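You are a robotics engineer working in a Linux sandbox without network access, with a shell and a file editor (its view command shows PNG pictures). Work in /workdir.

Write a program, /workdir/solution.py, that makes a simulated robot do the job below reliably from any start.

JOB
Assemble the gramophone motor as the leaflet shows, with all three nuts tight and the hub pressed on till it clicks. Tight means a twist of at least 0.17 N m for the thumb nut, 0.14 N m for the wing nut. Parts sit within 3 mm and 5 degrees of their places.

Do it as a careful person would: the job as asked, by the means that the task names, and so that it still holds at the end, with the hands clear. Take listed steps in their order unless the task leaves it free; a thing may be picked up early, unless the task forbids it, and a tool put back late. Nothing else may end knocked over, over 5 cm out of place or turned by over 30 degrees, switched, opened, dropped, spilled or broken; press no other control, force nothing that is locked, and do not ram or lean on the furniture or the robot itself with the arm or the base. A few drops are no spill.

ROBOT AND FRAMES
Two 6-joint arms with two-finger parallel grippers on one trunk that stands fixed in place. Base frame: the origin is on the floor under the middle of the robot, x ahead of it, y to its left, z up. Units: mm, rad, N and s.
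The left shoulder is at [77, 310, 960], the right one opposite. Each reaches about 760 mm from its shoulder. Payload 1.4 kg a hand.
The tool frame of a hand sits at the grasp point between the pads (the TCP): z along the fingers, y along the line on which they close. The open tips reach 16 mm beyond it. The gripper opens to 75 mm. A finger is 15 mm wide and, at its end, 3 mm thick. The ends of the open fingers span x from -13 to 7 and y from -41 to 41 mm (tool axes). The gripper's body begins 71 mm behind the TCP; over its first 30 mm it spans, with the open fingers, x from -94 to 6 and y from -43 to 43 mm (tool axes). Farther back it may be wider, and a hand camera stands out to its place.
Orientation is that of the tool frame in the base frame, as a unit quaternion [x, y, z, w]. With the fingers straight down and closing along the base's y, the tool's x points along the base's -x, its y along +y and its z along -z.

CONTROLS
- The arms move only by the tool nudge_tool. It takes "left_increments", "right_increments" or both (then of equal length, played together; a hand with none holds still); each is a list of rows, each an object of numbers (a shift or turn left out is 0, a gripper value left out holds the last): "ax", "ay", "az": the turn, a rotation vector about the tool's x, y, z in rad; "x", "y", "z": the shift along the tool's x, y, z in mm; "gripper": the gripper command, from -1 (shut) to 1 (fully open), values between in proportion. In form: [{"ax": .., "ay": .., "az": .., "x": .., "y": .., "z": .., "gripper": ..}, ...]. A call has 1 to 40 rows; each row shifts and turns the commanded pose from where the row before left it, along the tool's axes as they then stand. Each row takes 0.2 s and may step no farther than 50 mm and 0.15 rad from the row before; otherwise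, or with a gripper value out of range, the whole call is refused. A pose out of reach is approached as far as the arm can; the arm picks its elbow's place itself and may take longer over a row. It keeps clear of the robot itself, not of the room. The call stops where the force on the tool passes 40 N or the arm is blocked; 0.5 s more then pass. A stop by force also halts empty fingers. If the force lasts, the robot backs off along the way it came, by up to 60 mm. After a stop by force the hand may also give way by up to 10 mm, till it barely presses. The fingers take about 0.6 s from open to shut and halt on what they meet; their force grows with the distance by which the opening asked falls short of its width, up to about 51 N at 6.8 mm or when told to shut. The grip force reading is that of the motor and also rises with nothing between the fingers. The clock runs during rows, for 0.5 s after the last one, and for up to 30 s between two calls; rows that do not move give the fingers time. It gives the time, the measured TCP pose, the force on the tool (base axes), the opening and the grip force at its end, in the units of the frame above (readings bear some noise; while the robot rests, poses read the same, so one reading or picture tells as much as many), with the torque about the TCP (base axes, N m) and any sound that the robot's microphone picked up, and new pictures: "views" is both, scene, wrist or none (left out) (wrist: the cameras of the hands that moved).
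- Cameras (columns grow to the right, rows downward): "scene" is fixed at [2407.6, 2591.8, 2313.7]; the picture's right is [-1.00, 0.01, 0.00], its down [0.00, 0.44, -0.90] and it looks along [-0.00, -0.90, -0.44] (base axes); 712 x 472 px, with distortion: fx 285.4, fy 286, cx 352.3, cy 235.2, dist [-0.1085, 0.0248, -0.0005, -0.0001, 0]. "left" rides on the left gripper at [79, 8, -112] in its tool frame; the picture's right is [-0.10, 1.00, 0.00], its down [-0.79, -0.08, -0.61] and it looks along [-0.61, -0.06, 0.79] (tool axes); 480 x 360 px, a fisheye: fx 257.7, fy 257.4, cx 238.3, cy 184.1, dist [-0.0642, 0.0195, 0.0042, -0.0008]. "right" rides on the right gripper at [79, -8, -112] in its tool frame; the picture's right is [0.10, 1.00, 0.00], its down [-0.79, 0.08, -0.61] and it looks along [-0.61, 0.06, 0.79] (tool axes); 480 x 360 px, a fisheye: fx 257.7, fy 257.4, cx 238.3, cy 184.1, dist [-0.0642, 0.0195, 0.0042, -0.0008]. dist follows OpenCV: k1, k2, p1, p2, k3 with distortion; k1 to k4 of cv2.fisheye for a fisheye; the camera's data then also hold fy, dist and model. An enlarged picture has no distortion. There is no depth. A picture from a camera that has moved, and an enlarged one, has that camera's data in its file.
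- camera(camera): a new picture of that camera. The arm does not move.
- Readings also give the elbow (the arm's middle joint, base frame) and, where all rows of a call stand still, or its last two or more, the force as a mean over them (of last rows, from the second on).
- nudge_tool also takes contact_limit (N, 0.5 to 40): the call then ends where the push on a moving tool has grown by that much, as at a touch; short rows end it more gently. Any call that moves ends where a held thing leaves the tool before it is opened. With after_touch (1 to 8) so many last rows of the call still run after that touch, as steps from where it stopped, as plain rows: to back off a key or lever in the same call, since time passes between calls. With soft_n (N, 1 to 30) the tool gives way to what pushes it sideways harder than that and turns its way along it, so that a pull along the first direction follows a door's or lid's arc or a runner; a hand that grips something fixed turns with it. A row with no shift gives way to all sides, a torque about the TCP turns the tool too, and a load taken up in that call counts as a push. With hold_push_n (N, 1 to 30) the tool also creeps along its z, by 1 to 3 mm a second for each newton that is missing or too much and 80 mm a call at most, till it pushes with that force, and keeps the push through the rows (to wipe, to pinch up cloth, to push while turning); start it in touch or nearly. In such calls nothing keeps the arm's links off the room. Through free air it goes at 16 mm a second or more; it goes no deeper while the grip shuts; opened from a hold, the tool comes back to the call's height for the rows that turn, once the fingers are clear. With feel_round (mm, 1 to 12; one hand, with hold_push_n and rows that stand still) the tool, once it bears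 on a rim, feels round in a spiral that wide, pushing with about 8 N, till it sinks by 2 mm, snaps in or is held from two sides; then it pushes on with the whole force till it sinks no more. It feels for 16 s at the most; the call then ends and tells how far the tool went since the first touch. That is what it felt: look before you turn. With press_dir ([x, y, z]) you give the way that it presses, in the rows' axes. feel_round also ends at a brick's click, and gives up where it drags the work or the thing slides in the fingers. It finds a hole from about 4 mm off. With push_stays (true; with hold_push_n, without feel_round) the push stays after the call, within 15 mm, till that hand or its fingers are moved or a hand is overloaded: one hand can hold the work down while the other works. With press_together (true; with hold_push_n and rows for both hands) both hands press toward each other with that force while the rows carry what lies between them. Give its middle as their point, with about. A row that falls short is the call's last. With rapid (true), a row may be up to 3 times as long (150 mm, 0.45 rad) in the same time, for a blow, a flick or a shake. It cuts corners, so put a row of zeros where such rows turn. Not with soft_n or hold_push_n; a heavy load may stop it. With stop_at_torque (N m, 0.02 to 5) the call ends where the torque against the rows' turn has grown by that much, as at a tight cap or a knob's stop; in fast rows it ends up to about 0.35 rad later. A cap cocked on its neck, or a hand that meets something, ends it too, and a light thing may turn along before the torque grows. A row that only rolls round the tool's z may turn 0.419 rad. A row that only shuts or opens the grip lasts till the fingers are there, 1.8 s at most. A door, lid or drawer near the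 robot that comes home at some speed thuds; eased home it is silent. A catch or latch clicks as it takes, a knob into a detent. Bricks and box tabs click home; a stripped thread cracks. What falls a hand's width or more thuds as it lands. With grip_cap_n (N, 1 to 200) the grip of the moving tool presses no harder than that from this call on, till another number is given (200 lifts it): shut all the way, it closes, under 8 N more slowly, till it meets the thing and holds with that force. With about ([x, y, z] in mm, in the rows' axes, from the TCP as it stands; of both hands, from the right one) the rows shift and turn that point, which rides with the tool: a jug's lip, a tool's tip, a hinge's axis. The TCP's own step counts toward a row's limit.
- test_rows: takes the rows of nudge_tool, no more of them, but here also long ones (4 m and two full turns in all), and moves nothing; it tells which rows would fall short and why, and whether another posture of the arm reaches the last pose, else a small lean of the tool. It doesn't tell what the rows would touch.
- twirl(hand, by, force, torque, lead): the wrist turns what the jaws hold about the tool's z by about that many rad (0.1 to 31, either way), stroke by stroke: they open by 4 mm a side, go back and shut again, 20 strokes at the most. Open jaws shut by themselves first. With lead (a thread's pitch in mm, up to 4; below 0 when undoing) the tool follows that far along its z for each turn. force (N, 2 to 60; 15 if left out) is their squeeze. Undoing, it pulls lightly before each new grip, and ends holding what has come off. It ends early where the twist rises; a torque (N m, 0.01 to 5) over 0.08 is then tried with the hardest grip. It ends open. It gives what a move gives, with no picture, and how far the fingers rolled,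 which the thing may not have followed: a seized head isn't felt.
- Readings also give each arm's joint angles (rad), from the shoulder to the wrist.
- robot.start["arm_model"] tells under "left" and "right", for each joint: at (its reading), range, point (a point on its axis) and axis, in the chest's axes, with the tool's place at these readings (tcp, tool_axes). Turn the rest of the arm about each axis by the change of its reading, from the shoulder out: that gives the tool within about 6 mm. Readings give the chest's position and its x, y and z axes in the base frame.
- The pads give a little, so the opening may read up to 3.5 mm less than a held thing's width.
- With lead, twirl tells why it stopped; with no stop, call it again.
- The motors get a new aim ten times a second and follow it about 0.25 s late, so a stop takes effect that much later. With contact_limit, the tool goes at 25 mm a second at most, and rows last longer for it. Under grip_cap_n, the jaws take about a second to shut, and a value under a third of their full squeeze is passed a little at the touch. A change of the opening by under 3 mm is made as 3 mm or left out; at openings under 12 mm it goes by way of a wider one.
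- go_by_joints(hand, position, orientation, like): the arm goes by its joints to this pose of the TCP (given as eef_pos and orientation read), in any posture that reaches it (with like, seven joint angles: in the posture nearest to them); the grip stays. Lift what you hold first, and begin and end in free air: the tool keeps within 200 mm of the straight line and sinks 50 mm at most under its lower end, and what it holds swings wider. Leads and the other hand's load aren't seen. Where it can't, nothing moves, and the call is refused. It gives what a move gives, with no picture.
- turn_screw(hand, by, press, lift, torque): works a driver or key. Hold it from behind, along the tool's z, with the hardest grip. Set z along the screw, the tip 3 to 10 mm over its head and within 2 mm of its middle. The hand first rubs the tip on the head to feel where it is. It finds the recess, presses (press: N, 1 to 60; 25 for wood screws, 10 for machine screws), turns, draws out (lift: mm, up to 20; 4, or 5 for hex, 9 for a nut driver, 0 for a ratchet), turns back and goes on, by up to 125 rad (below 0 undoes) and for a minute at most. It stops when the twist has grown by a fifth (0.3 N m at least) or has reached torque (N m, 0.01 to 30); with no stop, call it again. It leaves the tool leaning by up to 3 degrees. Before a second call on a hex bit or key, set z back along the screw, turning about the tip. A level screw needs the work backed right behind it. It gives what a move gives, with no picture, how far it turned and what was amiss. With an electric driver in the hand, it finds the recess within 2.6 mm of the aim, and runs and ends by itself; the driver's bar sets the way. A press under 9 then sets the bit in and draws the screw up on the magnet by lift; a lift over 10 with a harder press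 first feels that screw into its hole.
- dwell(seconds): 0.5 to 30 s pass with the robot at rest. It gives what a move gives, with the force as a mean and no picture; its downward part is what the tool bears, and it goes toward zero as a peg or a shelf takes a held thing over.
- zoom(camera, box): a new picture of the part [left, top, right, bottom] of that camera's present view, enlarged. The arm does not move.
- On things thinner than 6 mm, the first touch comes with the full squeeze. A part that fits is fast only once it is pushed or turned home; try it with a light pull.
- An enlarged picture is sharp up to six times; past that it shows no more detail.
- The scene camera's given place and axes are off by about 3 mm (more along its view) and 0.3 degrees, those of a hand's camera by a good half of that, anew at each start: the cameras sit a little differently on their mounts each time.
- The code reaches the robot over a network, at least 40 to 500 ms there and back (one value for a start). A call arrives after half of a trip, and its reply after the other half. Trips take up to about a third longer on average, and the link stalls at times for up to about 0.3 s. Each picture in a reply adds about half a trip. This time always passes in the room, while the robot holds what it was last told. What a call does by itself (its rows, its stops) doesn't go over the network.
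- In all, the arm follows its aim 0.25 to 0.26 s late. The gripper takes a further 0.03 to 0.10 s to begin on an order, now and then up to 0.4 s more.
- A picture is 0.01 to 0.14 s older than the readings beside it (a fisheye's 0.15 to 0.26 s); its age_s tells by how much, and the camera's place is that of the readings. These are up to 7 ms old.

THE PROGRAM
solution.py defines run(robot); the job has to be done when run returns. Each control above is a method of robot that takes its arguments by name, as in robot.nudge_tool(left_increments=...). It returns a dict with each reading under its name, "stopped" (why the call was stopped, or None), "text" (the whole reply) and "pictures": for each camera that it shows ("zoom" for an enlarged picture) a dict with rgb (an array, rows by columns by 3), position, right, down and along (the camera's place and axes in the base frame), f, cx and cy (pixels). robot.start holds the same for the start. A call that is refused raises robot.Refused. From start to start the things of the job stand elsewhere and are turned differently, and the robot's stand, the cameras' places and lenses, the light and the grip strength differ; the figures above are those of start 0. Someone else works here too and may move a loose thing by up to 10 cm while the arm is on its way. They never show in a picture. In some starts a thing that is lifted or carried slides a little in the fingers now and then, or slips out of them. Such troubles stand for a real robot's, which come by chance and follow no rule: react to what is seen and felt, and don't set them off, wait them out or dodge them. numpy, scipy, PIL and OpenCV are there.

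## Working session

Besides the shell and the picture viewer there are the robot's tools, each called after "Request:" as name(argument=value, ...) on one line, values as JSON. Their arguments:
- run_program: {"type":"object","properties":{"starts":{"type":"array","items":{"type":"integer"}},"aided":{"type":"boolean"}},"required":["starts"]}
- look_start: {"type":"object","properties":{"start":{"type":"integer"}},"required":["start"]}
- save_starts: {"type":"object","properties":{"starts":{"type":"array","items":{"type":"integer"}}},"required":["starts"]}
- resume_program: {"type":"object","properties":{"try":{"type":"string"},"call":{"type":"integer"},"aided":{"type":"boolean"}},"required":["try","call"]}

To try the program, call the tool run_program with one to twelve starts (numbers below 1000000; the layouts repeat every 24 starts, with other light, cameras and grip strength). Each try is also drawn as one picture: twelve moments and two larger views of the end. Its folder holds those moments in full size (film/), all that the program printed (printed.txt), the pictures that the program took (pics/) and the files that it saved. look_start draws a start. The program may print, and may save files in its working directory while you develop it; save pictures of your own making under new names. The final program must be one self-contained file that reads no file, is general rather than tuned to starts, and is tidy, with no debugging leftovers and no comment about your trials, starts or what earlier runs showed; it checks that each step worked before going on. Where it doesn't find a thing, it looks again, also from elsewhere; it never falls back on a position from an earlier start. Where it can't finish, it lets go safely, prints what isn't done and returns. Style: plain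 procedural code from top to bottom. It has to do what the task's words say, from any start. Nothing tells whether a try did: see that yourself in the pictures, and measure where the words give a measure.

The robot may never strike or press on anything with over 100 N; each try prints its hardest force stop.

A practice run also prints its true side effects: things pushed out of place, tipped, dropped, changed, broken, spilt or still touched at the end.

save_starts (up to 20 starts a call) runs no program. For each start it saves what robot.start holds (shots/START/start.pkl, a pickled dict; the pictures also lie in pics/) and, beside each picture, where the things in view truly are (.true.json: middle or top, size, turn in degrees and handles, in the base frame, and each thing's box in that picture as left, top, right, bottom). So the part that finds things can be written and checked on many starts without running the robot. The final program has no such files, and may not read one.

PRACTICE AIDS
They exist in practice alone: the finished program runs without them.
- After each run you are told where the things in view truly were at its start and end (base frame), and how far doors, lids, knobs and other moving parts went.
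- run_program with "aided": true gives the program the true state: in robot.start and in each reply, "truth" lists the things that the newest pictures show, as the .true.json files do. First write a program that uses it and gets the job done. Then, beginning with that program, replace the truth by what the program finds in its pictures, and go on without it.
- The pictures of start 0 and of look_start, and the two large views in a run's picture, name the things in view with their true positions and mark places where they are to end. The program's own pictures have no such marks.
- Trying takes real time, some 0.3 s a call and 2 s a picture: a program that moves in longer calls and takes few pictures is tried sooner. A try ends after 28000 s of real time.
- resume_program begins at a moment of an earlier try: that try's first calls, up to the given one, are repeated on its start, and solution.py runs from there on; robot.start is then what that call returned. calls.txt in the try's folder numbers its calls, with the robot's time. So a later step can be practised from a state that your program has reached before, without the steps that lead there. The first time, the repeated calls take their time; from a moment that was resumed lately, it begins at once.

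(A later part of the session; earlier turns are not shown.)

```bash
cd /workdir && cat src/70_handling.py src/75_fastening.py
```

```text
# ---------------------------------------------------------------- looking at parts

PLAIN, DIM = 0.33, 0.12     # scores of a part that shows well, and of one in the hand's shadow


def blockers_of(name):
    return standing_things([name])


def refit(hand, name, reach, turn=0.0):
    """Looks at a part that lies within reach mm, and so many rad about its axis, of where it was seen.
    Gives how well it shows there."""
    thing, blockers = job.things[name], blockers_of(name)
    view = look(hand, middle_of(thing.solid, thing.pose), size_of(thing.solid) + 2 * reach + 15)
    guesses = [thing.pose @ spin(angle) for angle in np.linspace(-turn, turn, 2 * int(turn / 0.06) + 1)]
    guess = sweep(view, thing.solid, guesses, reach, 0.5, blockers)[0]
    spread = (2 + reach / 2, 2 + reach / 2, 1.5, 0.01, 0.01, 0.05 + turn)
    result = fit([view], thing.solid, guess, spread, blockers=blockers, prior=thing.pose)
    if result.score > PLAIN:
        thing.pose = nearest_like(thing, result.pose, thing.pose)
    return result.score


def refit_held():
    """Measures how the part sits in the fingers. Tells whether it was seen there. A picture tells
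    little about its distance, so it is taken to have stayed in place unless it plainly has not."""
    held, pads = job.held, np.array([0, 0, 10.0])
    thing = job.things[held.name]
    axes = rot([0, np.arctan2(held.pose[0, 2], held.pose[2, 2]), 0])
    m, options = thing.solid, dict(pivot=pads, prior=held.pose, axes=axes)
    view = in_tool_frame(look(held.hand, middle_of(m, tool_pose(held.hand) @ held.pose), size_of(m) + 25))
    free = fit([view], m, held.pose, (3, 0.7, 3, 0.01, 0.1, 0.1), search=2.5, **options)
    if free.score < 0.35:
        tipped = [turned(held.pose, rot([0, angle, 0]), pads) for angle in np.arange(-0.6, 0.61, 0.06)]
        other = best_fit([view], m, sweep(view, m, tipped, 10, 0.6)[:3], (6, 1, 6, 0.02, 0.3, 0.2), **options)
        free = other if other.score > free.score + 0.08 else free
    firm = fit([view], m, free.pose, (0.2, 0.2, 0.2, 0.002, 0.003, 0.1), search=1, **options)
    result = firm if firm.score > free.score - 0.06 else free
    if result.score > 0.25:
        moved = middle_of(m, result.pose) - middle_of(m, held.pose)
        ray = unit(middle_of(m, result.pose) - view.camera[:3, 3])
        too_far = max(0, moved @ ray - 1 - 2 * np.linalg.norm(np.cross(moved, ray)))
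        held.pose = nearest_like(thing, pose(p=-too_far * ray) @ result.pose, held.pose)
    return result.score > 0.25


def bed_offset(hand, point, before=None, doubt=1.0):
    """Where the bed truly lies in the frame that the readings give, as seen around a point.
    before is what a picture from nearly the same place has shown, doubt how many mm that may be off."""
    view, bed = look(hand, point * [0.8, 0.7, 0.6], 220), assembly()
    hiding = standing_things([name for name, thing in job.things.items() if thing.fixed] + ['board'])
    if job.held is not None:
        hiding.append((swollen(job.things[job.held.name].solid, 1.5), view.tool @ job.held.pose))
    if before is not None:
        result = fit([view], bed, before, doubt * np.array([1, 1, 0.7, 0.003, 0.003, 0.006]), pivot=point, blockers=hiding)
        return result.pose if result.score > 0.3 else before
    options = dict(pivot=point, blockers=hiding, search=2.5, prior=np.eye(4))
    guesses = [np.eye(4), sweep(view, bed, [twist(np.r_[0, 0, 0, 0, 0, yaw], point) for yaw in (-0.015, 0, 0.015)], 14, 0.8, hiding)[0]]
    spread = (4, 4, 3, 0.01, 0.01, 0.012)
    result = thorough_fit([view], bed, best_fit([view], bed, guesses, spread, **options).pose, spread, [(0, 4, 0), (4, 0, 0)], **options)
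    return result.pose if result.score > 0.3 else np.eye(4)


def over_post(thing, T):
    return np.linalg.norm((T - thing.seat)[:2, 3]) < 8 and T[2, 2] > 0.95


def is_raised(name):
    """Tells whether the part is on its stand or on its post."""
    return stand_of(name) is not None or over_post(job.things[name], job.things[name].pose)


def upright_on_seat(thing):
    """The part's seat, turned as the part is if that may be any way."""
    return thing.seat if len(thing.likes) == 1 else pose(p=thing.seat[:3, 3]) @ spin(heading(thing.pose))


def still_there(hand, name, turn):
    """Looks at a part from above. Tells whether it lies as was thought, within so many rad; if not, finds how it lies."""
    thing, before = job.things[name], job.things[name].pose
    middle = middle_of(thing.solid, before)
    if is_raised(name) or name == 'bridge':
        seen = refit(hand, name, 16) > PLAIN
    else:
        result = identify(hand, [name], middle)
        seen = result is not None and (result.merit > LIKELY or alike(thing, result.pose, before, 10, 10 * DEG))
        thing.pose = nearest_like(thing, result.pose, before) if seen else before
    if not seen:
        find_again(name, middle)
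    return seen and alike(thing, thing.pose, before, 18, turn)


def height_on_post(hand, name):
    """Measures how a part sits on its post. Gives how far it is over its seat, or None if it is not there."""
    thing = job.things[name]
    seat = thing.pose = upright_on_seat(thing)
    place, blockers = bed_offset(hand, seat[:3, 3] + thing.rise * UP) @ seat, blockers_of(name)
    view = look(hand, middle_of(thing.solid, place), size_of(thing.solid) + 30)
    spread = (0.5, 0.5, 1, 0.005, 0.005, 0.003 + 0.1 * (size_of(thing.solid) < 60))
    results = [fit([view], thing.solid, shift(0, 0, lift) @ place, spread, blockers=blockers, search=1.2)
               for lift in np.arange(0, min(thing.rise, 24), 2.0)]
    best = max(results, key=lambda result: result.score - 0.03 * (result is not results[0]))
    thing.pose = seat @ inv(place) @ best.pose
    return thing.pose[2, 3] - seat[2, 3] if best.score > 0.25 else None


def checked_height(hand, name, limit):
    """The part's height on its post; if it seems to be over the limit or missing, as seen from other sides too."""
    thing, sights = job.things[name], []
    middle = middle_of(thing.solid, thing.seat)
    for turn in (None, 0.4, -0.4):
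        if turn is not None:
            look_from(hand, viewpoint(hand, middle, bearing(hand, middle) + turn, 15 * DEG, 200))
        height = height_on_post(hand, name)
        if height is not None:
            sights.append((height, thing.pose))
            if height < limit:
                break
    height, thing.pose = min(sights, key=lambda sight: sight[0], default=(None, thing.pose))
    return height


# ---------------------------------------------------------------- taking and putting

FEELING_STEPS = [(0, 0), (0, 0), (1.3, 0), (-1.3, 0), (0, 0), (0, 1.3), (0, -1.3), (2.6, 0), (-2.6, 0)]


def close_on(name, move):
    """Brings the open fingers round the part and shuts them. Tells whether they hold it.
    Tips that are to end on the floor are steered into place a little above it."""
    thing, hand, heights = job.things[name], move.hand, relief(standing_things([name]), 0)
    planned, seen = (clearance(heights, apply(T @ move.grip, hand_points(gap_of(hand)))) for T in (move.start, thing.pose))
    hover = np.clip(3 - min(planned, seen), 2, 4.5) if planned < 2.5 or seen < 1.5 else 0
    goal = shift(0, 0, hover) @ thing.pose @ move.grip
    for _ in range(4):
        steer(hand, goal, gain=0.8)
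        miss = abs(miss_of(hand, goal)[:3])
        if miss.max() > 9 or (miss.max() > 3 and np.linalg.norm(job.reading[hand + '_ft_force']) > 15):
            return False
        if (miss < (1.5, 1.5, max(1, move.bite / 5))).all():
            break
    if hover:
        steer(hand, goal, drop=hover + np.clip(max(planned, seen), 0, 4), push=1.5, stride=3)
    set_gap(hand, 0, grip_cap_n=move.squeeze)
    if not -min(5, move.width / 2) < gap_of(hand) - move.width < 3:
        return False
    within = inv(tool_pose(hand)) @ thing.pose
    closing = (thing.pose[:3, :3].T @ (thing.pose @ move.grip)[:3, 1])
    within = turned(within, turn_onto(within[:3, :3] @ closing, (0, 1, 0)), apply(within, move.centre))
    job.held = SimpleNamespace(hand=hand, name=name, width=move.width, gap=gap_of(hand),
                               pose=shift(0, -apply(within, move.centre)[1], 0) @ within)
    thing.pose = None
    return True


def reach_for(name, move):
    """Takes the open hand over a part and looks at it. Tells whether the planned grip still suits it."""
    thing, hand, heights = job.things[name], move.hand, relief(standing_things([name]), 0)
    thing.pose, points = move.start, hand_points(min(move.width + 12, FULL_GAP))
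    travel(hand, thing.pose @ move.grip @ shift(0, 0, -48), gap=min(move.width + 20, FULL_GAP))
    if not still_there(hand, name, 9 * DEG):
        return False
    tool = shift(0, 0, (move.start - thing.pose)[2, 3]) @ thing.pose @ move.grip
    return headroom(tool, points, heights) > -4 and not near_trunk(hand, tool, points, 0)


def take(name, move):
    """Grips the part where it lies. Tells whether that worked."""
    thing, hand, gap = job.things[name], move.hand, move.width + 14
    if not reach_for(name, move):
        return False
    approach = (30, 5 if gap < FULL_GAP else move.bite + 6)
    glide(hand, [thing.pose @ move.grip @ shift(0, 0, -back) for back in approach], stride=14, gap=gap)
    if not (refit(hand, name, 4) > DIM and close_on(name, move)):
        open_and_leave(hand, gap)
        return False
    if stand_of(name):
        del job.things[stand_of(name)].load[name]
    return True


def height_over(hand, goal):
    return -miss_of(hand, goal)[2]


def slack_of(hand):
    """How far the command lies under the one that would just hold the tool where it is."""
    return (aim_for(hand, tool_pose(hand)) - job.aims[hand])[2, 3]


def ease(hand):
    """Takes the push off the tool. Gives how far it moves sideways with that."""
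    before = tool_pose(hand)
    glide(hand, [before], stride=15)
    return np.linalg.norm(miss_of(hand, before)[:2])


def touch_down(goal, rise, depth):
    """Lowers the held part squarely till it is depth mm on its post or bears on something. Tells if it went on."""
    hand = job.held.hand
    for _ in range(6):
        steer(hand, level_with(hand, goal), drop=np.clip(height_over(hand, goal) - rise - 2.5, 0.3, 6))
        if slack_of(hand) > 14:
            return False
        if np.linalg.norm(miss_of(hand, goal)[:2]) < 0.7 and height_over(hand, goal) < rise + 5:
            break
    steer(hand, level_with(hand, goal), drop=np.clip(height_over(hand, goal) - rise + depth, 3, 12), push=1.5, stride=3)
    if rise - depth < height_over(hand, goal) < rise - 1.2:
        steer(hand, tool_pose(hand), push=1.5, stride=3)
    return height_over(hand, goal) < rise - depth


def miss_on_tip(seat, bed, doubt):
    """Looks at the held part and at its post. Gives the height of the part's foot, and the shift
    and the turn that would take it onto the post's tip."""
    held, rise = job.held, job.things[job.held.name].rise
    refit_held()
    T = tool_pose(held.hand) @ held.pose
    tip = shift(0, 0, rise) @ bed_offset(held.hand, seat[:3, 3] + rise * UP, bed, doubt) @ seat
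    return T[2, 3], untwist(tip @ inv(T), T[:3, 3])


def thread_on(seat, bed):
    """Brings the held part onto its post and lowers it. Tells whether it went on far enough to be let go.
    Where a small part bears on the tip, both are equally far from the camera, so a picture shows the miss.
    A nut that can sink only a little is first set on the tip, to feel how high that is."""
    held, hand, thing = job.held, job.held.hand, job.things[job.held.name]
    tip, small, play = seat[:3, 3] + thing.rise * UP, size_of(thing.solid) < 150, thing.rise - thing.thread
    doubt, shallow = 1.0 if small else 0.3, play < 8
    above = shift(0, 0, thing.rise + 9) @ bed @ seat @ inv(held.pose)
    if np.linalg.norm(miss_of(hand, above)[:2]) > 3 and height_over(hand, above) > 7:
        steer(hand, level_with(hand, above), gain=0.8)
    steer(hand, above, gain=0.8)
    bed = bed_offset(hand, tip, bed, doubt)
    place, touched = bed @ seat, False
    ray = unit(tip - apply(tool_pose(hand), mount_of(hand)[:3, 3]))
    ahead = unit(ray * [1, 1, 0])
    for attempt, (along, across) in enumerate([(0, 3.8)] * shallow + FEELING_STEPS):
        offset = along * ahead + across * np.cross(UP, ahead)
        goal = pose(p=offset) @ place @ inv(held.pose)
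        sunk = touch_down(goal, thing.rise, np.clip(play / 3, 3, 7)) and (touched or not shallow)
        if sunk and not shallow and lower(shift(0, 0, thing.thread) @ goal) < max(3, play - 15):
            return True
        level, miss = miss_on_tip(seat, bed, doubt)
        if sunk and shallow and np.linalg.norm(np.cross(miss[:3] - play * UP, ray)) < 1.2 + 0.15 * attempt:
            return ease(hand) < 3.5
        if miss[2] > 9:
            return False
        if miss[2] > -9:
            miss[:3] += offset - small * np.clip(miss[2] * ray[2] / (ray[2] ** 2 + 0.04), -5, 5) * ray
            higher = small * np.clip(level - place[2, 3] - thing.rise + 0.5, -4 if shallow and not touched else 0, 4)
            step = np.r_[np.clip(miss[:2], -4, 4), higher, 0, 0, miss[5]]
            place, touched = twist((0.6 if touched else 1) * step, place[:3, 3]) @ place, True
        low = tool_pose(hand)
        glide(hand, [low, shift(0, 0, 12 + 5 * (not small) + 4 * sunk) @ low], stride=5)
        if sunk and shallow and height_over(hand, low) < 3:
            return True
    return False


def wiggle(hand, point, turn):
    """Rocks the hand a little about a point, and turns it to and fro about the upright there."""
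    A, pivot = job.aims[hand], apply(job.read_poses[hand] @ inv(tool_pose(hand)), point)
    phases = np.arange(1, 9) * np.pi / 4
    send(hand, [twist(np.r_[0, 0, 0, 0.012 * out[:2], turn * out[1]], pivot) @ A for out in spokes(phases)] + [A])


def lower(goal):
    """Lowers the held part along its post till it bears; where it sticks, it is pushed and rocked. The stages
    are short, so that it cannot shoot down when it comes free. Tells how far it is then above the goal."""
    held, hand, pushes = job.held, job.held.hand, [3, 5, 7]
    for level in np.arange(0, height_over(hand, goal) - 1.5, 28)[::-1]:
        stage, lag = shift(0, 0, level) @ goal, 10 if level else 2
        glide(hand, [level_with(hand, goal), stage], stride=6, push=1.5)
        while pushes and height_over(hand, stage) > lag:
            send(hand, steps_between(job.aims[hand], aim_for(hand, stage, pushes.pop(0)), 4))
            if height_over(hand, stage) > lag:
                wiggle(hand, apply(tool_pose(hand), held.pose[:3, 3]), 0.1 if is_round(job.things[held.name]) else 0.01)
        if height_over(hand, stage) > lag:
            break
    if slack_of(hand) > 14:
        ease(hand)
    return height_over(hand, goal)


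def put(name, seat):
    """Threads the held part onto its post and lowers it till it bears. Tells whether it may be let go."""
    thing, held, hand = job.things[name], job.held, job.held.hand
    aside = -55 if name == 'bridge' else 0
    hand_there = apply(seat @ inv(held.pose), hand_points(gap_of(hand)))
    over = max(thing.rise + 14, 6 - clearance(relief(standing_things(), 8), hand_there))
    travel(hand, shift(aside, 0, over) @ seat @ inv(held.pose))
    refit_held()
    bed = bed_offset(hand, seat[:3, 3] + thing.rise * UP)
    if aside:
        glide(hand, [shift(0, 0, over) @ bed @ seat @ inv(held.pose)], stride=12)
    if thread_on(seat, bed):
        return True
    glide(hand, [tool_pose(hand), shift(0, 0, over) @ bed @ seat @ inv(held.pose)], stride=6)
    return False


def set_down(T):
    """Lowers the held part to the board, about as the pose T says."""
    held, hand = job.held, job.held.hand
    travel(hand, shift(0, 0, 35) @ T @ inv(held.pose))
    refit_held()
    goal = T @ inv(held.pose)
    goal = shift(0, 0, BOARD_TOP - apply(goal, carried_points(hand))[:, 2].min()) @ goal
    steer(hand, shift(0, 0, 5) @ goal, gain=1, stride=8)
    steer(hand, level_with(hand, goal), drop=4 + height_over(hand, goal), stride=3)


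def open_and_leave(hand, gap):
    """Eases the hand, sets the fingers and draws them back along their length."""
    ease(hand)
    set_gap(hand, gap, grip_cap_n=FIRM)
    glide(hand, [tool_pose(hand) @ shift(0, 0, -48)], stride=10)


def let_go(T):
    """Opens the fingers just enough, and lifts the hand off the part, which is left at T."""
    held, job.held = job.held, None
    job.things[held.name].pose = T
    open_and_leave(held.hand, held.width + 9)


def pull(hand, way):
    """Shifts the hand along the floor, as far as it goes easily."""
    end = pose(p=way) @ tool_pose(hand)
    for _ in range(8):
        way_left = np.linalg.norm(miss_of(hand, end)[:2])
        if way_left < 3 or np.linalg.norm((job.aims[hand] - job.read_poses[hand])[:2, 3]) > 35:
            break
        steer(hand, level_with(hand, end), gain=min(1, 15 / way_left))


def drag(name):
    """Draws a part that no grip reaches to a better place, under the shut fingertips."""
    thing = job.things[name]
    planned = thing.pose = on_floor(name, thing.pose)
    plan = plan_drag(name)
    if plan is None:
        raise Stuck(f'the {name} lies where no grip reaches it')
    hand = plan.hand
    travel(hand, plan.tool @ shift(0, 0, -45), gap=0)
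    if not still_there(hand, name, 25 * DEG):
        return
    start = pose(p=middle_of(thing.solid, thing.pose) - middle_of(thing.solid, planned)) @ plan.tool
    glide(hand, [shift(0, 0, 15) @ start], stride=10)
    for height in (9, 5):
        steer(hand, shift(0, 0, height) @ start, gain=0.9)
    steer(hand, level_with(hand, start), drop=height_over(hand, start), push=2.5)
    pull(hand, plan.way)
    thing.pose = pose(p=(tool_pose(hand) - start)[:3, 3] * [1, 1, 0]) @ thing.pose
    glide(hand, [tool_pose(hand), shift(0, 0, 40) @ tool_pose(hand)], stride=10)


def lay_aside():
    """Sets the held part down as it is, on a free spot of the board."""
    held, thing = job.held, job.things[job.held.name]
    spot = np.r_[free_spots(size_of(thing.solid) / 2, reliefs(held.name)[0])[1 if held.hand == 'left' else 2], 0]
    T = tool_pose(held.hand) @ held.pose
    T = pose(rot((bearing(held.hand, spot) - bearing(held.hand, T[:3, 3])) * UP) @ T[:3, :3], spot)
    T = lowered(thing.solid, T, BOARD_TOP)
    set_down(T)
    let_go(T)




# ---------------------------------------------------------------- nuts and hub

TIPS_OVER_SEAT = {'left thumb nut': 5.5, 'right thumb nut': 5.5, 'wing nut': 9.0}


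def plan_turning(name):
    """The hand that swings round a nut most freely, the tool's pose in the middle of the swing, and
    how far that reaches to either side."""
    tips, plans = job.things[name].seat[:3, 3] + TIPS_OVER_SEAT[name] * UP, []
    for hand in HANDS:
        for lean in np.array([12, 15, 20, 25]) * DEG:
            middle = pose(downward(bearing(hand, tips), lean), tips) @ shift(-2, 0, -TIP)
            for reach in np.array([104, 97, 90]) * DEG:
                poses = [turned(middle, rot(angle * UP), tips) for angle in np.linspace(-reach, reach, 9)]
                room = min(room_in_joints(joints_for(hand, T)) for T in poses)
                plans.append(SimpleNamespace(worth=min(room, 0.1) + (reach - lean) / 10, hand=hand,
                                             middle=middle, axis=tips, reach=reach, bed=np.eye(4)))
    return max(plans, key=lambda plan: plan.worth)


def swung_to(plan, angle):
    return plan.bed @ turned(plan.middle, rot(angle * UP), plan.axis)


def swing(plan, end, step, gap, **options):
    """Sets the fingers, then turns the hand about the nut's axis to an angle. Tells whether it stopped early."""
    angles = np.linspace(plan.angle, end, int(abs(end - plan.angle) / step) + 2)[1:]
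    aims = [aim_for(plan.hand, pose(p=plan.lead) @ swung_to(plan, angle)) for angle in angles]
    stopped = send(plan.hand, [job.aims[plan.hand]] + aims, gap, rapid=step > 0.15, **options)
    plan.angle = wrap(heading(tool_pose(plan.hand)) - heading(swung_to(plan, 0)))
    return bool(stopped)


def keep_centred(plan):
    """Leads the strokes to come by part of the way that the open hand lies off the nut's axis.
    Tells whether the fingers are still round the nut."""
    miss = miss_of(plan.hand, swung_to(plan, plan.angle))[:3]
    plan.lead = np.clip(plan.lead + 0.4 * np.clip(miss, -4, 4), -8, 8)
    return np.linalg.norm(miss) < 12


def facing_wings(plan, name):
    """Measures how far the wing nut has come. Gives the highest angle of the swing at which the
    fingers face the tips of its wings."""
    thing, highest = job.things[name], plan.reach + 6 * DEG
    before = thing.pose
    if refit(plan.hand, name, 2, turn=0.4) > PLAIN:
        thing.pose = pose(p=np.r_[before[:2, 3], thing.pose[2, 3]]) @ spin(heading(thing.pose))
    return min(plan.reach, highest - (highest - heading(thing.pose) + heading(swung_to(plan, 0))) % np.pi)


def run_down(plan, name):
    """Runs a nut down its thread stroke by stroke, and tightens it where it meets its seat.
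    Tells whether it came tight."""
    thing, hand = job.things[name], plan.hand
    width = thing.grips[0].width
    wide, light = (width + 9, width - 3.2) if is_round(thing) else (width + 14, width - 2.2)
    travel(hand, shift(0, 0, 35) @ plan.middle, gap=wide)
    before, plan.bed, plan.angle, plan.lead = plan.bed, bed_offset(hand, plan.axis), 0.0, np.zeros(3)
    thing.pose = plan.bed @ inv(before) @ thing.pose
    glide(hand, [shift(0, 0, 20) @ swung_to(plan, 0), swung_to(plan, 0)], stride=8)
    met_seat = tight = False
    for _ in range(20 if keep_centred(plan) else 0):
        start = (0.6 if met_seat else plan.reach) if is_round(thing) else facing_wings(plan, name)
        swing(plan, start, 0.38, wide)
        if not keep_centred(plan):
            break
        start = plan.angle
        if met_seat:
            tight, met_seat = swing(plan, max(start - 1.2, -plan.reach), 0.06, 0, stop_at_torque=thing.tight), False
        else:
            met_seat = swing(plan, -plan.reach, 0.38, light, stop_at_torque=0.1)
        thing.pose = thing.pose @ spin(plan.angle - start)
        if tight:
            break
    open_and_leave(hand, wide)
    return tight


def screw_down(name):
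    """Screws a nut tight, taking it afresh if need be. Gives the hand that did it."""
    plan = plan_turning(name)
    if not any(run_down(plan, name) for _ in range(3)):
        raise Stuck(f'the {name} does not come tight')
    return plan.hand


def press_home():
    """Presses the held part down, harder and harder, till it is heard to click."""
    hand = job.held.hand
    T = tool_pose(hand)
    for push in (8, 13, 18, 23, 27, 31, 35):
        if job.clicked or send(hand, steps_between(job.aims[hand], aim_for(hand, T, push), 8)):
            break
```

```bash
cd /workdir && cat src/40_arm.py src/50_survey.py
```

```text
# ---------------------------------------------------------------- the hands

FULL_GAP = 75.0
FINGER = [(16, -6.5, 3), (-12, -32, 8), (-40, -67, 20), (-48, -88, 24), (-57, -88, 26)]   # z, back x, thickness
FINGER_FRONT, TIP = 6.0, 16.0
STIFFNESS = np.array([80e3, 80e3, 80e3, 10e3, 10e3, 10e3])     # of the joints, N mm per rad


class Stuck(Exception):
    """The job cannot be carried on."""


class Slipped(Exception):
    """The held part has left the fingers."""


def finger_slice(z, back, thickness, gap, side):
    return oblong(back, FINGER_FRONT, side * gap / 2, side * (gap / 2 + thickness), z)


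def make_hand(gap):
    """The hand as its own camera sees it, in the tool's frame; its edges are the fingers' outlines."""
    m = solid()
    for side in (1, -1):
        slices = [finger_slice(z, back - 1, thickness + 1.5, gap - 0.6, side) for z, back, thickness in FINGER]
        add_hull(m, np.vstack(slices[:2]))
        add_hull(m, np.vstack(slices[1:]))
    add_hull(m, np.vstack([oblong(-94, 8, -70, 70, z) for z in (-56, -200)]))
    return m


def make_finger_outlines(gap):
    m = solid()
    inner = [(6, 0.3, 16), (-6.5, 0.3, 16), (-32, 1.5, -12), (-50, 3.4, -28.6)]
    outer = [(6, 3.0, 15), (6, 8.0, -12), (6, 13.6, -25), (6, 19.75, -40)]
    for side in (1, -1):
        for line, way in ((inner, -side), (outer, side)):
            points = (np.array(line) + [0, gap / 2, 0]) * [1, side, 1]
            m.lumps.append(points)
                add_line(m, a, b, (1, 0, 0), (1, 0, 0), bright=(0, way, 0))
    return m


def box_skin(low, high, spacing):
    axes = [np.linspace(a, b, int(np.ceil((b - a) / spacing)) + 1) for a, b in zip(low, high)]
    points = np.stack(np.meshgrid(*axes), -1).reshape(-1, 3)
    return points[((points == low) | (points == high)).any(1)]


@lru_cache(maxsize=200)
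def hand_points(gap):
    """Points all over the hand, in the tool's frame."""
    z, back, thickness = np.array(FINGER)[::-1].T
    points = []
    for level in np.r_[16:-12:-2.0, -12:-58:-4.0]:
        corners = finger_slice(level, np.interp(level, z, back), np.interp(level, z, thickness), gap, 1)
        for a, b in zip(corners, np.roll(corners, -1, 0)):
            points.append(np.linspace(a, b, int(np.linalg.norm(b - a) / 3.5) + 1, endpoint=False))
    half_width = max(48, gap / 2 + 26)
    body = box_skin((-94, -half_width, -102), (8, half_width, -60), 6.5)
    camera = apply(pose(rot([0, -0.66, 0]), (87, 0, -122)), box_skin((-14, -22, -14), (14, 22, 14), 6.5))
    strut = box_skin((8, -12, -138), (75, 12, -120), 8)
    wrist = box_skin((-80, -36, -230), (-8, 36, -110), 18)
    fingers = np.vstack(points)
    return np.vstack([fingers, fingers * [1, -1, 1], body[body[:, 2] > -102], camera, strut, wrist])


def note_reading(reply):
    job.reading = reply
    job.clicked |= any(sound in str(reply.get('heard')) for sound in ('snap', 'click'))
    job.read_poses = {hand: pose(forward(hand, np.delete(reply[hand + '_joint angles'], 2))[:3, :3],
                                 reply[hand + '_eef_pos']) for hand in HANDS}


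def reading_joints(hand):
    return backward(hand, job.read_poses[hand])


def gap_of(hand):
    return job.reading[hand + '_finger_gap']


def camera_pose(picture):
    u, _, vt = np.linalg.svd(np.array([picture['right'], picture['down'], picture['along']], float).T)
    return pose(u @ vt, picture['position'])


# ---------------------------------------------------------------- where the hands truly are
# The motors' readings are off by degrees. Every sight of the bed goes into one estimate of the
# robot's place and, for each arm, of its joints' offsets and sag, its shoulder and its camera.

OFFSET, SAG, SHOULDER, MOUNT = slice(0, 6), slice(6, 12), slice(12, 18), slice(18, 24)
BASE_SPREAD = np.r_[200, 200, 50, 0.04, 0.04, 0.3]
ARM_SPREAD = np.r_[0.015, 0.02, 0.02, 0.04, 0.04, 0.05, 1e-4, 0.01, 0.01, 0.01, 0.01, 1e-4,
                   1.5, 1.5, 1.5, 0.003, 0.003, 0.003, 0.4, 0.4, 0.4, 0.004, 0.004, 0.004]
ARM_SHARE = {'left': np.r_[0:6, 6:30], 'right': np.r_[0:6, 30:54]}
SIGHT_NOISE = np.diag(np.square([0.6, 0.6, 0.6, 0.002, 0.002, 0.004]))


def joint_errors(q, errors):
    a, b, c = q[1], q[1] + q[2] - ELBOW_BEND, q[1] + q[2] + q[3]
    levers = np.array([0, np.sin(a) + np.sin(b) - 1, np.sin(b) - 1, np.sin(c), np.cos(c) * np.cos(q[4]), 0])
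    return errors[OFFSET] + errors[SAG] * levers


def arm_base(hand, x):
    """The frame of an arm's readings in the bed's frame."""
    return twist(x[:6]) @ job.first_guess @ twist(x[6:][SHOULDER], shoulder(hand))


def true_pose(hand, q, x):
    return arm_base(hand, x) @ forward(hand, q + joint_errors(q, x[6:]))


def true_camera(hand, q, x):
    return true_pose(hand, q, x) @ twist(x[6:][MOUNT]) @ job.mounts[hand]


def estimate(hand):
    return job.errors[ARM_SHARE[hand]]


def tool_pose(hand):
    return true_pose(hand, reading_joints(hand), estimate(hand))


def mount_of(hand):
    return twist(estimate(hand)[6:][MOUNT]) @ job.mounts[hand]


def joints_for(hand, T):
    """The joint readings at which the tool is truly at T."""
    q, errors = backward(hand, inv(job.bases[hand]) @ T), estimate(hand)[6:]
    return q - joint_errors(q - errors[OFFSET], errors)


def room_in_joints(q):
    """How far the joints are from their limits; a nearly straight elbow counts as a limit."""
    return min((q - JOINT_LOW).min(), (JOINT_HIGH - q).min(), (q[2] - ELBOW_BEND - 0.2) / 3)


def update_estimate(rounds):
    belief = 1 / np.r_[BASE_SPREAD, ARM_SPREAD, ARM_SPREAD] ** 2
    for _ in range(rounds):
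        info, pull = np.diag(belief), -belief * job.errors
        for hand, q, camera, pivot, weight in job.sights:
            x = estimate(hand)
            miss = untwist(true_camera(hand, q, x) @ inv(camera), pivot)
            J = np.array([untwist(true_camera(hand, q, x + dx) @ inv(camera), pivot) - miss
                          for dx in 1e-5 * np.eye(len(x))]).T / 1e-5
            weight = weight / (1 + (miss @ weight @ miss) / 16) ** min(len(job.sights) / 6, 1)
            info[np.ix_(ARM_SHARE[hand], ARM_SHARE[hand])] += J.T @ weight @ J
            pull[ARM_SHARE[hand]] -= J.T @ weight @ miss
        job.errors = job.errors + np.linalg.solve(info, pull)
    job.bases = {hand: arm_base(hand, estimate(hand)) for hand in HANDS}


def note_sight(view, bed_fit, rounds=1):
    """Takes in where a picture showed the bed."""
    weight = np.linalg.inv(np.linalg.inv(bed_fit.info / 10 + 1e-6 * np.eye(6)) + SIGHT_NOISE)
    back = inv(bed_fit.pose)
    job.sights.append((view.hand, view.joints, back @ view.camera, apply(back, bed_fit.pivot), weight))
    update_estimate(rounds)


# ---------------------------------------------------------------- pictures

def hand_view(hand, picture, rgb, f, centre):
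    job.read_poses[hand] = camera_pose(picture) @ inv(job.lenses[hand]['mount'])
    view = make_view(rgb, f, centre, tool_pose(hand) @ mount_of(hand))
    view.hand, view.joints, view.tool = hand, reading_joints(hand), tool_pose(hand)
    view.blockers = [(make_hand(gap_of(hand)), view.tool)]
    return view


def in_tool_frame(view):
    back = inv(view.tool)
    return SimpleNamespace(**{**vars(view), 'camera': back @ view.camera,
                              'blockers': [(m, back @ T) for m, T in view.blockers]})


def fisheye_pixels(hand, directions):
    lens = job.lenses[hand]
    off_axis = np.hypot(directions[..., 0], directions[..., 1]) + 1e-9
    angle = np.arctan2(off_axis, directions[..., 2])
    bent = angle * np.polyval([*lens['dist'][3::-1], 1], angle ** 2)
    return (bent / off_axis)[..., None] * directions[..., :2] * lens['f'] + [lens['cx'], lens['cy']]


def wide_look(hand):
    """The whole picture of a hand's camera, straightened."""
    picture = job.robot.camera(camera=hand)['pictures'][hand]
    f, centre = 330.0, (560.0, 300.0)
    u, v = np.meshgrid(np.arange(1120.0), np.arange(520.0))
    source = fisheye_pixels(hand, np.dstack([u - centre[0], v - centre[1], np.full(u.shape, f)]))
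    rgb = cv2.remap(picture['rgb'], source.astype(np.float32), None, cv2.INTER_CUBIC, borderMode=cv2.BORDER_REPLICATE)
    view = hand_view(hand, picture, rgb, f, centre)
    from_middle = source - (239.5, 179.5)
    view.keep *= (abs(from_middle) < (238, 178)).all(2) & (np.linalg.norm(from_middle, axis=2) < 262)
    return view


def look(hand, point, width):
    """An enlarged picture, about width mm across, around a point."""
    target = apply(inv(tool_pose(hand) @ mount_of(hand)), point)
    half = np.clip(130 * width / np.linalg.norm(target), 35, 150)
    u, v = np.clip(fisheye_pixels(hand, target), half, np.array([480, 360]) - half)
    box = [int(round(edge)) for edge in (u - half, v - half, u + half, v + half)]
    picture = job.robot.zoom(camera=hand, box=box)['pictures']['zoom']
    return hand_view(hand, picture, picture['rgb'], picture['f'], (picture['cx'], picture['cy']))


# ---------------------------------------------------------------- keeping clear of things

CELL, CORNER, CELLS = 1.5, np.array([-330.0, -750.0]), (570, 1000)


def cells_of(points):
    return np.clip(np.round((points[..., :2] - CORNER) / CELL).astype(int), 0, np.array(CELLS) - 1)


def standing_things(without=()):
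    """All things whose place is known, as (solid, pose)."""
    return [(thing.solid, thing.pose) for name, thing in job.things.items()
            if thing.pose is not None and name not in without]


def relief(things, margin):
    """A map of how high the things rise, widened by the margin or, if that is below zero, narrowed."""
    heights = np.full(CELLS, TABLE_TOP, np.float32)
    lumps = [apply(T, corners) for m, T in things for corners in m.lumps]
    for corners in sorted(lumps, key=lambda corners: corners[:, 2].max()):
        rim = cv2.convexHull(np.round((corners[:, 1::-1] - CORNER[::-1]) / CELL * 8).astype(np.int32))
        cv2.fillConvexPoly(heights, rim, float(corners[:, 2].max()), cv2.LINE_8, 3)
    size = 2 * int(round(abs(margin) / CELL)) + 1
    disc = cv2.getStructuringElement(cv2.MORPH_ELLIPSE, (size, size))
    return cv2.dilate(heights, disc) if margin > 0 else cv2.erode(heights, disc)


def level_under(heights, points):
    cells = cells_of(points)
    return heights[cells[..., 0], cells[..., 1]]


def clearance(heights, points):
    return (points[..., 2] - level_under(heights, points)).min(-1)


def near_trunk(hand, T, points, margin=9.0):
    """Tells whether the robot would keep its hand from a pose, to spare its own trunk."""
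    return apply(forward(hand, joints_for(hand, T)), points)[:, 0].min() < 157 + margin


# ---------------------------------------------------------------- moving

def row_between(A, B):
    step = untwist(inv(A) @ B)
    return dict(zip(('x', 'y', 'z', 'ax', 'ay', 'az'), map(float, step.round(7))))


def blend(A, B, share):
    turn = rotvec(A[:3, :3].T @ B[:3, :3])
    return pose(A[:3, :3] @ rot(share * turn), A[:3, 3] + share * (B[:3, 3] - A[:3, 3]))


def paced(poses, stride):
    """Poses along a path, at most stride mm and a row's turn apart, closer at both ends."""
    steps = np.array([untwist(inv(A) @ B) for A, B in zip(poses, poses[1:])])
    lengths = np.maximum(np.linalg.norm(steps[:, :3], axis=1) / stride, np.linalg.norm(steps[:, 3:], axis=1) / 0.145)
    marks = np.r_[0, np.cumsum(lengths + 1e-9)]
    count = int(np.ceil(marks[-1] + 1))
    paces = np.ones(count)
    paces[[0, -1]] = 0.5
    places = np.interp(np.cumsum(paces) / paces.sum() * marks[-1], marks, np.arange(len(marks)))
    starts = np.minimum(places.astype(int), len(poses) - 2)
    return [blend(poses[i], poses[i + 1], place - i) for i, place in zip(starts, places)]


def send(hand, aims, gap=None, **options):
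    """Leads the commanded pose through the aims, in the robot's frame. Gives why it stopped, or None."""
    aims = [within_limits(hand, A) for A in aims]
    for first in range(0, len(aims), 40):
        batch = [job.aims[hand]] + aims[first:first + 40]
        rows = [row_between(A, B) for A, B in zip(batch, batch[1:])]
        if gap is not None:
            rows[0]['gripper'] = float(np.clip(2 * gap / FULL_GAP - 1, -1, 1))
        note_reading(job.robot.nudge_tool(**{hand + '_increments': rows}, **options))
        job.aims[hand] = batch[-1]
        if job.reading['stopped']:
            job.aims[hand] = job.read_poses[hand]
        if job.held is not None and (gap_of(job.held.hand) < job.held.gap - 3 or 'left the tool' in str(job.reading['stopped'])):
            raise Slipped(f'the {job.held.name} slipped out')
        if job.reading['stopped']:
            return job.reading['stopped']
    return None


def aim_for(hand, T, push=0.0):
    """The command under which the soft arm, with what it holds, rests at T and pushes down so hard."""
    q, point = joints_for(hand, T), np.array([0, 0, TIP])
    if job.held is not None and job.held.hand == hand:
        thing = job.things[job.held.name]
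        point, push = middle_of(thing.solid, job.held.pose), push - thing.weight
    heights = np.array([apply(forward(hand, q + dq), point)[2] for dq in np.vstack([np.zeros(6), 1e-5 * np.eye(6)])])
    return forward(hand, q - push * (heights[1:] - heights[0]) / 1e-5 / STIFFNESS)


def glide(hand, poses, stride=45.0, gap=None, push=0.0, **options):
    """Takes the tool along straight lines through poses in the bed's frame; at the last it pushes down."""
    aims = [aim_for(hand, T) for T in poses] + ([aim_for(hand, poses[-1], push)] if push else [])
    return send(hand, paced([job.aims[hand]] + aims, stride), gap, **options)


def miss_of(hand, goal):
    """The shift and the turn that would take the tool to the goal."""
    T = tool_pose(hand)
    return untwist(goal @ inv(T), T[:3, 3])


def steps_between(A, B, stride):
    step = untwist(inv(A) @ B)
    count = int(np.ceil(np.linalg.norm(step[:3]) / stride + np.linalg.norm(step[3:]) / 0.1))
    return [blend(A, B, (i + 1) / count) for i in range(count)]


def steer(hand, goal, drop=0.0, push=0.0, stride=4.0, gain=0.65, **options):
    """Makes up for most of the way that the tool lies off the goal, and lowers it by drop on top.
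    Then it pushes down harder than before by push."""
    R, A = job.bases[hand][:3, :3].T, job.aims[hand]
    step = gain * miss_of(hand, goal) - np.r_[drop * UP, 0, 0, 0]
    B = twist(np.r_[R @ step[:3], R @ step[3:]], A[:3, 3]) @ A
    C = aim_for(hand, goal, push) @ inv(aim_for(hand, goal)) @ B
    return send(hand, steps_between(A, B, stride) + (steps_between(B, C, stride) if push else []), **options)


def level_with(hand, goal):
    """The goal at the tool's present height."""
    return shift(0, 0, -miss_of(hand, goal)[2]) @ goal


def set_gap(hand, gap, **options):
    send(hand, [job.aims[hand]], gap, **options)


def drawn_in(hand, T):
    """The pose, moved toward the shoulder till the arm reaches it, and turned as the wrist allows."""
    inward = unit((apply(job.bases[hand], shoulder(hand)) - T[:3, 3]) * [1, 1, 0])
    for _ in range(50):
        q = joints_for(hand, T)
        if room_in_joints(q) > 0.01:
            break
        if q[2] < ELBOW_BEND + 0.25:
            T = pose(p=5 * inward) @ T
        else:
            T = pose(true_pose(hand, np.clip(q, JOINT_LOW + 0.04, JOINT_HIGH - 0.04), estimate(hand))[:3, :3], T[:3, 3])
    return T


def route(hand, start, goal, points, heights, headroom=18.0):
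    """Poses from start to goal: even in the joints, and arched over whatever stands between."""
    q0, q1 = joints_for(hand, start), joints_for(hand, drawn_in(hand, goal))
    count = int(max(np.linalg.norm(goal[:3, 3] - start[:3, 3]) / 15, abs(q1 - q0).max() / 0.1)) + 2
    poses = [true_pose(hand, q, estimate(hand)) for q in np.linspace(q0, q1, count)]
    for _ in range(3):
        levels = np.array([T[2, 3] + max(0, headroom - clearance(heights, apply(T, points))) for T in poses])
        arch = np.minimum(np.maximum.accumulate(levels), np.maximum.accumulate(levels[::-1])[::-1])
        arch = np.max([level - 12 * abs(np.arange(count) - i) for i, level in enumerate(arch)], axis=0)
        poses = [drawn_in(hand, shift(0, 0, level - T[2, 3]) @ T) for T, level in zip(poses, arch)]
    return poses + [drawn_in(hand, goal)]


def carried_points(hand):
    points = hand_points(gap_of(hand))
    if job.held is not None and job.held.hand == hand:
        skin = job.things[job.held.name].solid.edges[::6, POINT]
        points = np.vstack([points, apply(job.held.pose, skin), apply(job.held.pose, corners_of(job.things[job.held.name].solid))])
    return points


def go(hand, goal, gap=None):
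    """Takes the hand over all things to a pose. Where it meets something, it goes on higher up.
    The reckoned command drifts over many rows, so it is drawn toward where the hand comes to rest."""
    points = np.vstack([carried_points(hand), hand_points(gap_of(hand) if gap is None else gap)])
    heights = np.maximum(relief(standing_things(), 15), BOARD_TOP + 15)
    for extra in (0, 40, 80):
        poses = route(hand, tool_pose(hand), goal, points, heights + extra)
        stopped = glide(hand, poses, 45.0 if job.held is None and not extra else 30.0, gap)
        if not stopped and np.linalg.norm(miss_of(hand, poses[-1])[:3]) < 25:
            job.aims[hand] = blend(job.aims[hand], aim_for(hand, tool_pose(hand)), 0.25)
            return
        job.aims[hand] = aim_for(hand, tool_pose(hand))
    raise Stuck(f'the {hand} arm is held up on its way')


def travel(hand, goal, gap=None):
    """Takes the hand to a pose, after getting the other hand out of the way."""
    for other in HANDS:
        if other != hand:
            park(other)
    job.parked[hand] = False
    go(hand, goal, gap)


def park(hand):
    if not job.parked[hand]:
        go(hand, job.bases[hand] @ pose(downward(0, 0), (260, 420 * HANDS[hand], 990)))
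        job.parked[hand] = True

# ---------------------------------------------------------------- getting to know the bench

def assembly():
    """The bed with what has been built on it."""
    return joined([(thing.solid, thing.pose) for thing in job.things.values() if thing.fixed])


def best_fit(views, m, poses, spread, **options):
    return max((fit(views, m, T, spread, **options) for T in poses), key=lambda result: result.score)


def fit_fingers(hand):
    """Finds how the camera sits on the hand, from where it sees the open fingers."""
    view = in_tool_frame(look(hand, apply(tool_pose(hand), (0, 0, -4)), 135))
    view.blockers = []
    outlines, eye = make_finger_outlines(gap_of(hand)), view.camera[:3, 3]
    result = fit([view], outlines, sweep(view, outlines, [np.eye(4)], 7, 0.5)[0], (2, 2, 2, 0.003, 0.003, 0.003),
                 pivot=eye, search=1.5, prior=np.eye(4))
    if result.score > 0.5:
        job.mounts[hand] = inv(result.pose) @ job.mounts[hand]
    return result.score > 0.5


def sight_bed(hand, doubt):
    """Looks at the bed from where the hand is; doubt is how many mm it may seem to be off."""
    bed, middle = assembly(), np.array([0.0, 0.0, 30.0])
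    view = look(hand, middle, 270 + doubt)
    eye, turn = view.camera[:3, 3], doubt / 400
    guesses = [twist(np.r_[unit(middle - eye) * depth, 0, 0, yaw], middle)
               for depth in np.linspace(-1, 1, 3) * doubt / 3 for yaw in np.linspace(-turn, turn, 5)]
    result = best_fit([view], bed, sweep(view, bed, guesses, doubt + 3, 1.2)[:3], (20, 20, 20, 0.1, 0.1, 0.1),
                      pivot=middle, search=2.5)
    result = fit([view], bed, result.pose, (20, 20, 20, 0.1, 0.1, 0.1), pivot=middle, search=1.5)
    if result.score > 0.45:
        note_sight(view, result, rounds=3)
    return result.score > 0.45


def find_bed(hand):
    """Looks over the bench from one place after another till the bed is seen."""
    bed, side = assembly(), HANDS[hand]
    for x, y, yaw in ((380, 90, -0.3), (360, -10, -0.5), (380, 220, 0), (300, 90, 0), (420, 130, -1.2)):
        glide(hand, [job.bases[hand] @ pose(downward(yaw * side, 0.15), (x, y * side, 990))], gap=FULL_GAP)
        view = wide_look(hand)
        ahead = view.tool[:3, 3] * [1, 1, 0] + [60, 0, 0]
        guesses = [pose(p=ahead + [0, across, height]) @ spin(yaw)
                   for across in (-130, 0, 130) for height in (-20, 0, 20) for yaw in np.arange(-16, 17, 4) * DEG]
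        found = [sweep(view, bed, guesses[i:i + 27], 130, 2.0)[:3] for i in (0, 27, 54)]
        result = best_fit([view], bed, sum(found, []), (20, 20, 20, 0.08, 0.08, 0.08), search=5)
        if result.score > 0.35:
            before = list(job.sights), job.errors
            note_sight(view, result, rounds=4)
            if sight_bed(hand, 12) and fit_fingers(hand):
                return
            job.sights, job.errors = before
            update_estimate(0)
    raise Stuck('the motor bed was not found')


def viewpoint(hand, target, yaw, lean, distance):
    """The pose from which the camera sees the target, distance mm away and just short of the fingertips."""
    R = downward(yaw, lean)
    mount = mount_of(hand)
    return pose(R, target - R @ (mount[:3, 3] + distance * unit([0, 0, 45] - mount[:3, 3])))


def look_from(hand, goal):
    """Takes the empty hand to a pose, or to one as near as it reaches that is well over all things."""
    room = clearance(relief(standing_things(), 15), apply(drawn_in(hand, goal), hand_points(FULL_GAP)))
    travel(hand, shift(0, 0, max(0, 20 - room)) @ goal, gap=FULL_GAP)


def look_over(hand, x, y, turn=0.0, distance=290, level=BOARD_TOP):
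    """Takes the camera to where it sees the bench around a point, as steeply as the arm reaches."""
    point = np.array([x, y, level])
    goals = [viewpoint(hand, point, bearing(hand, point) + turn, lean, distance) for lean in np.arange(-15, 46, 5) * DEG]
    look_from(hand, next((goal for goal in goals if room_in_joints(joints_for(hand, goal)) > 0.03), goals[-1]))


def bearing(hand, point):
    x, y, _ = point - apply(job.bases[hand], shoulder(hand))
    return np.arctan2(y, x)


def calibrate(hand):
    """Looks at the bed with the wrist turned many ways, to learn the arm's errors."""
    for other in HANDS:
        if other != hand:
            park(other)
    find_bed(hand)
    middle, side, seen = np.array([0.0, 0.0, 30.0]), HANDS[hand], 0
    for turn, lean, distance, doubt in ((50, 20, 330, 40), (90, 10, 320, 30), (45, 45, 300, 20), (0, 0, 310, 15),
                                        (-10, 40, 280, 12), (-55, 25, 290, 12), (-90, 15, 300, 12)):
        look_from(hand, viewpoint(hand, middle, bearing(hand, middle) + turn * side * DEG, lean * DEG, distance))
        seen += sight_bed(hand, doubt)
    if seen < 4:
        raise Stuck(f'the {hand} camera does not show the bed well enough')
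```

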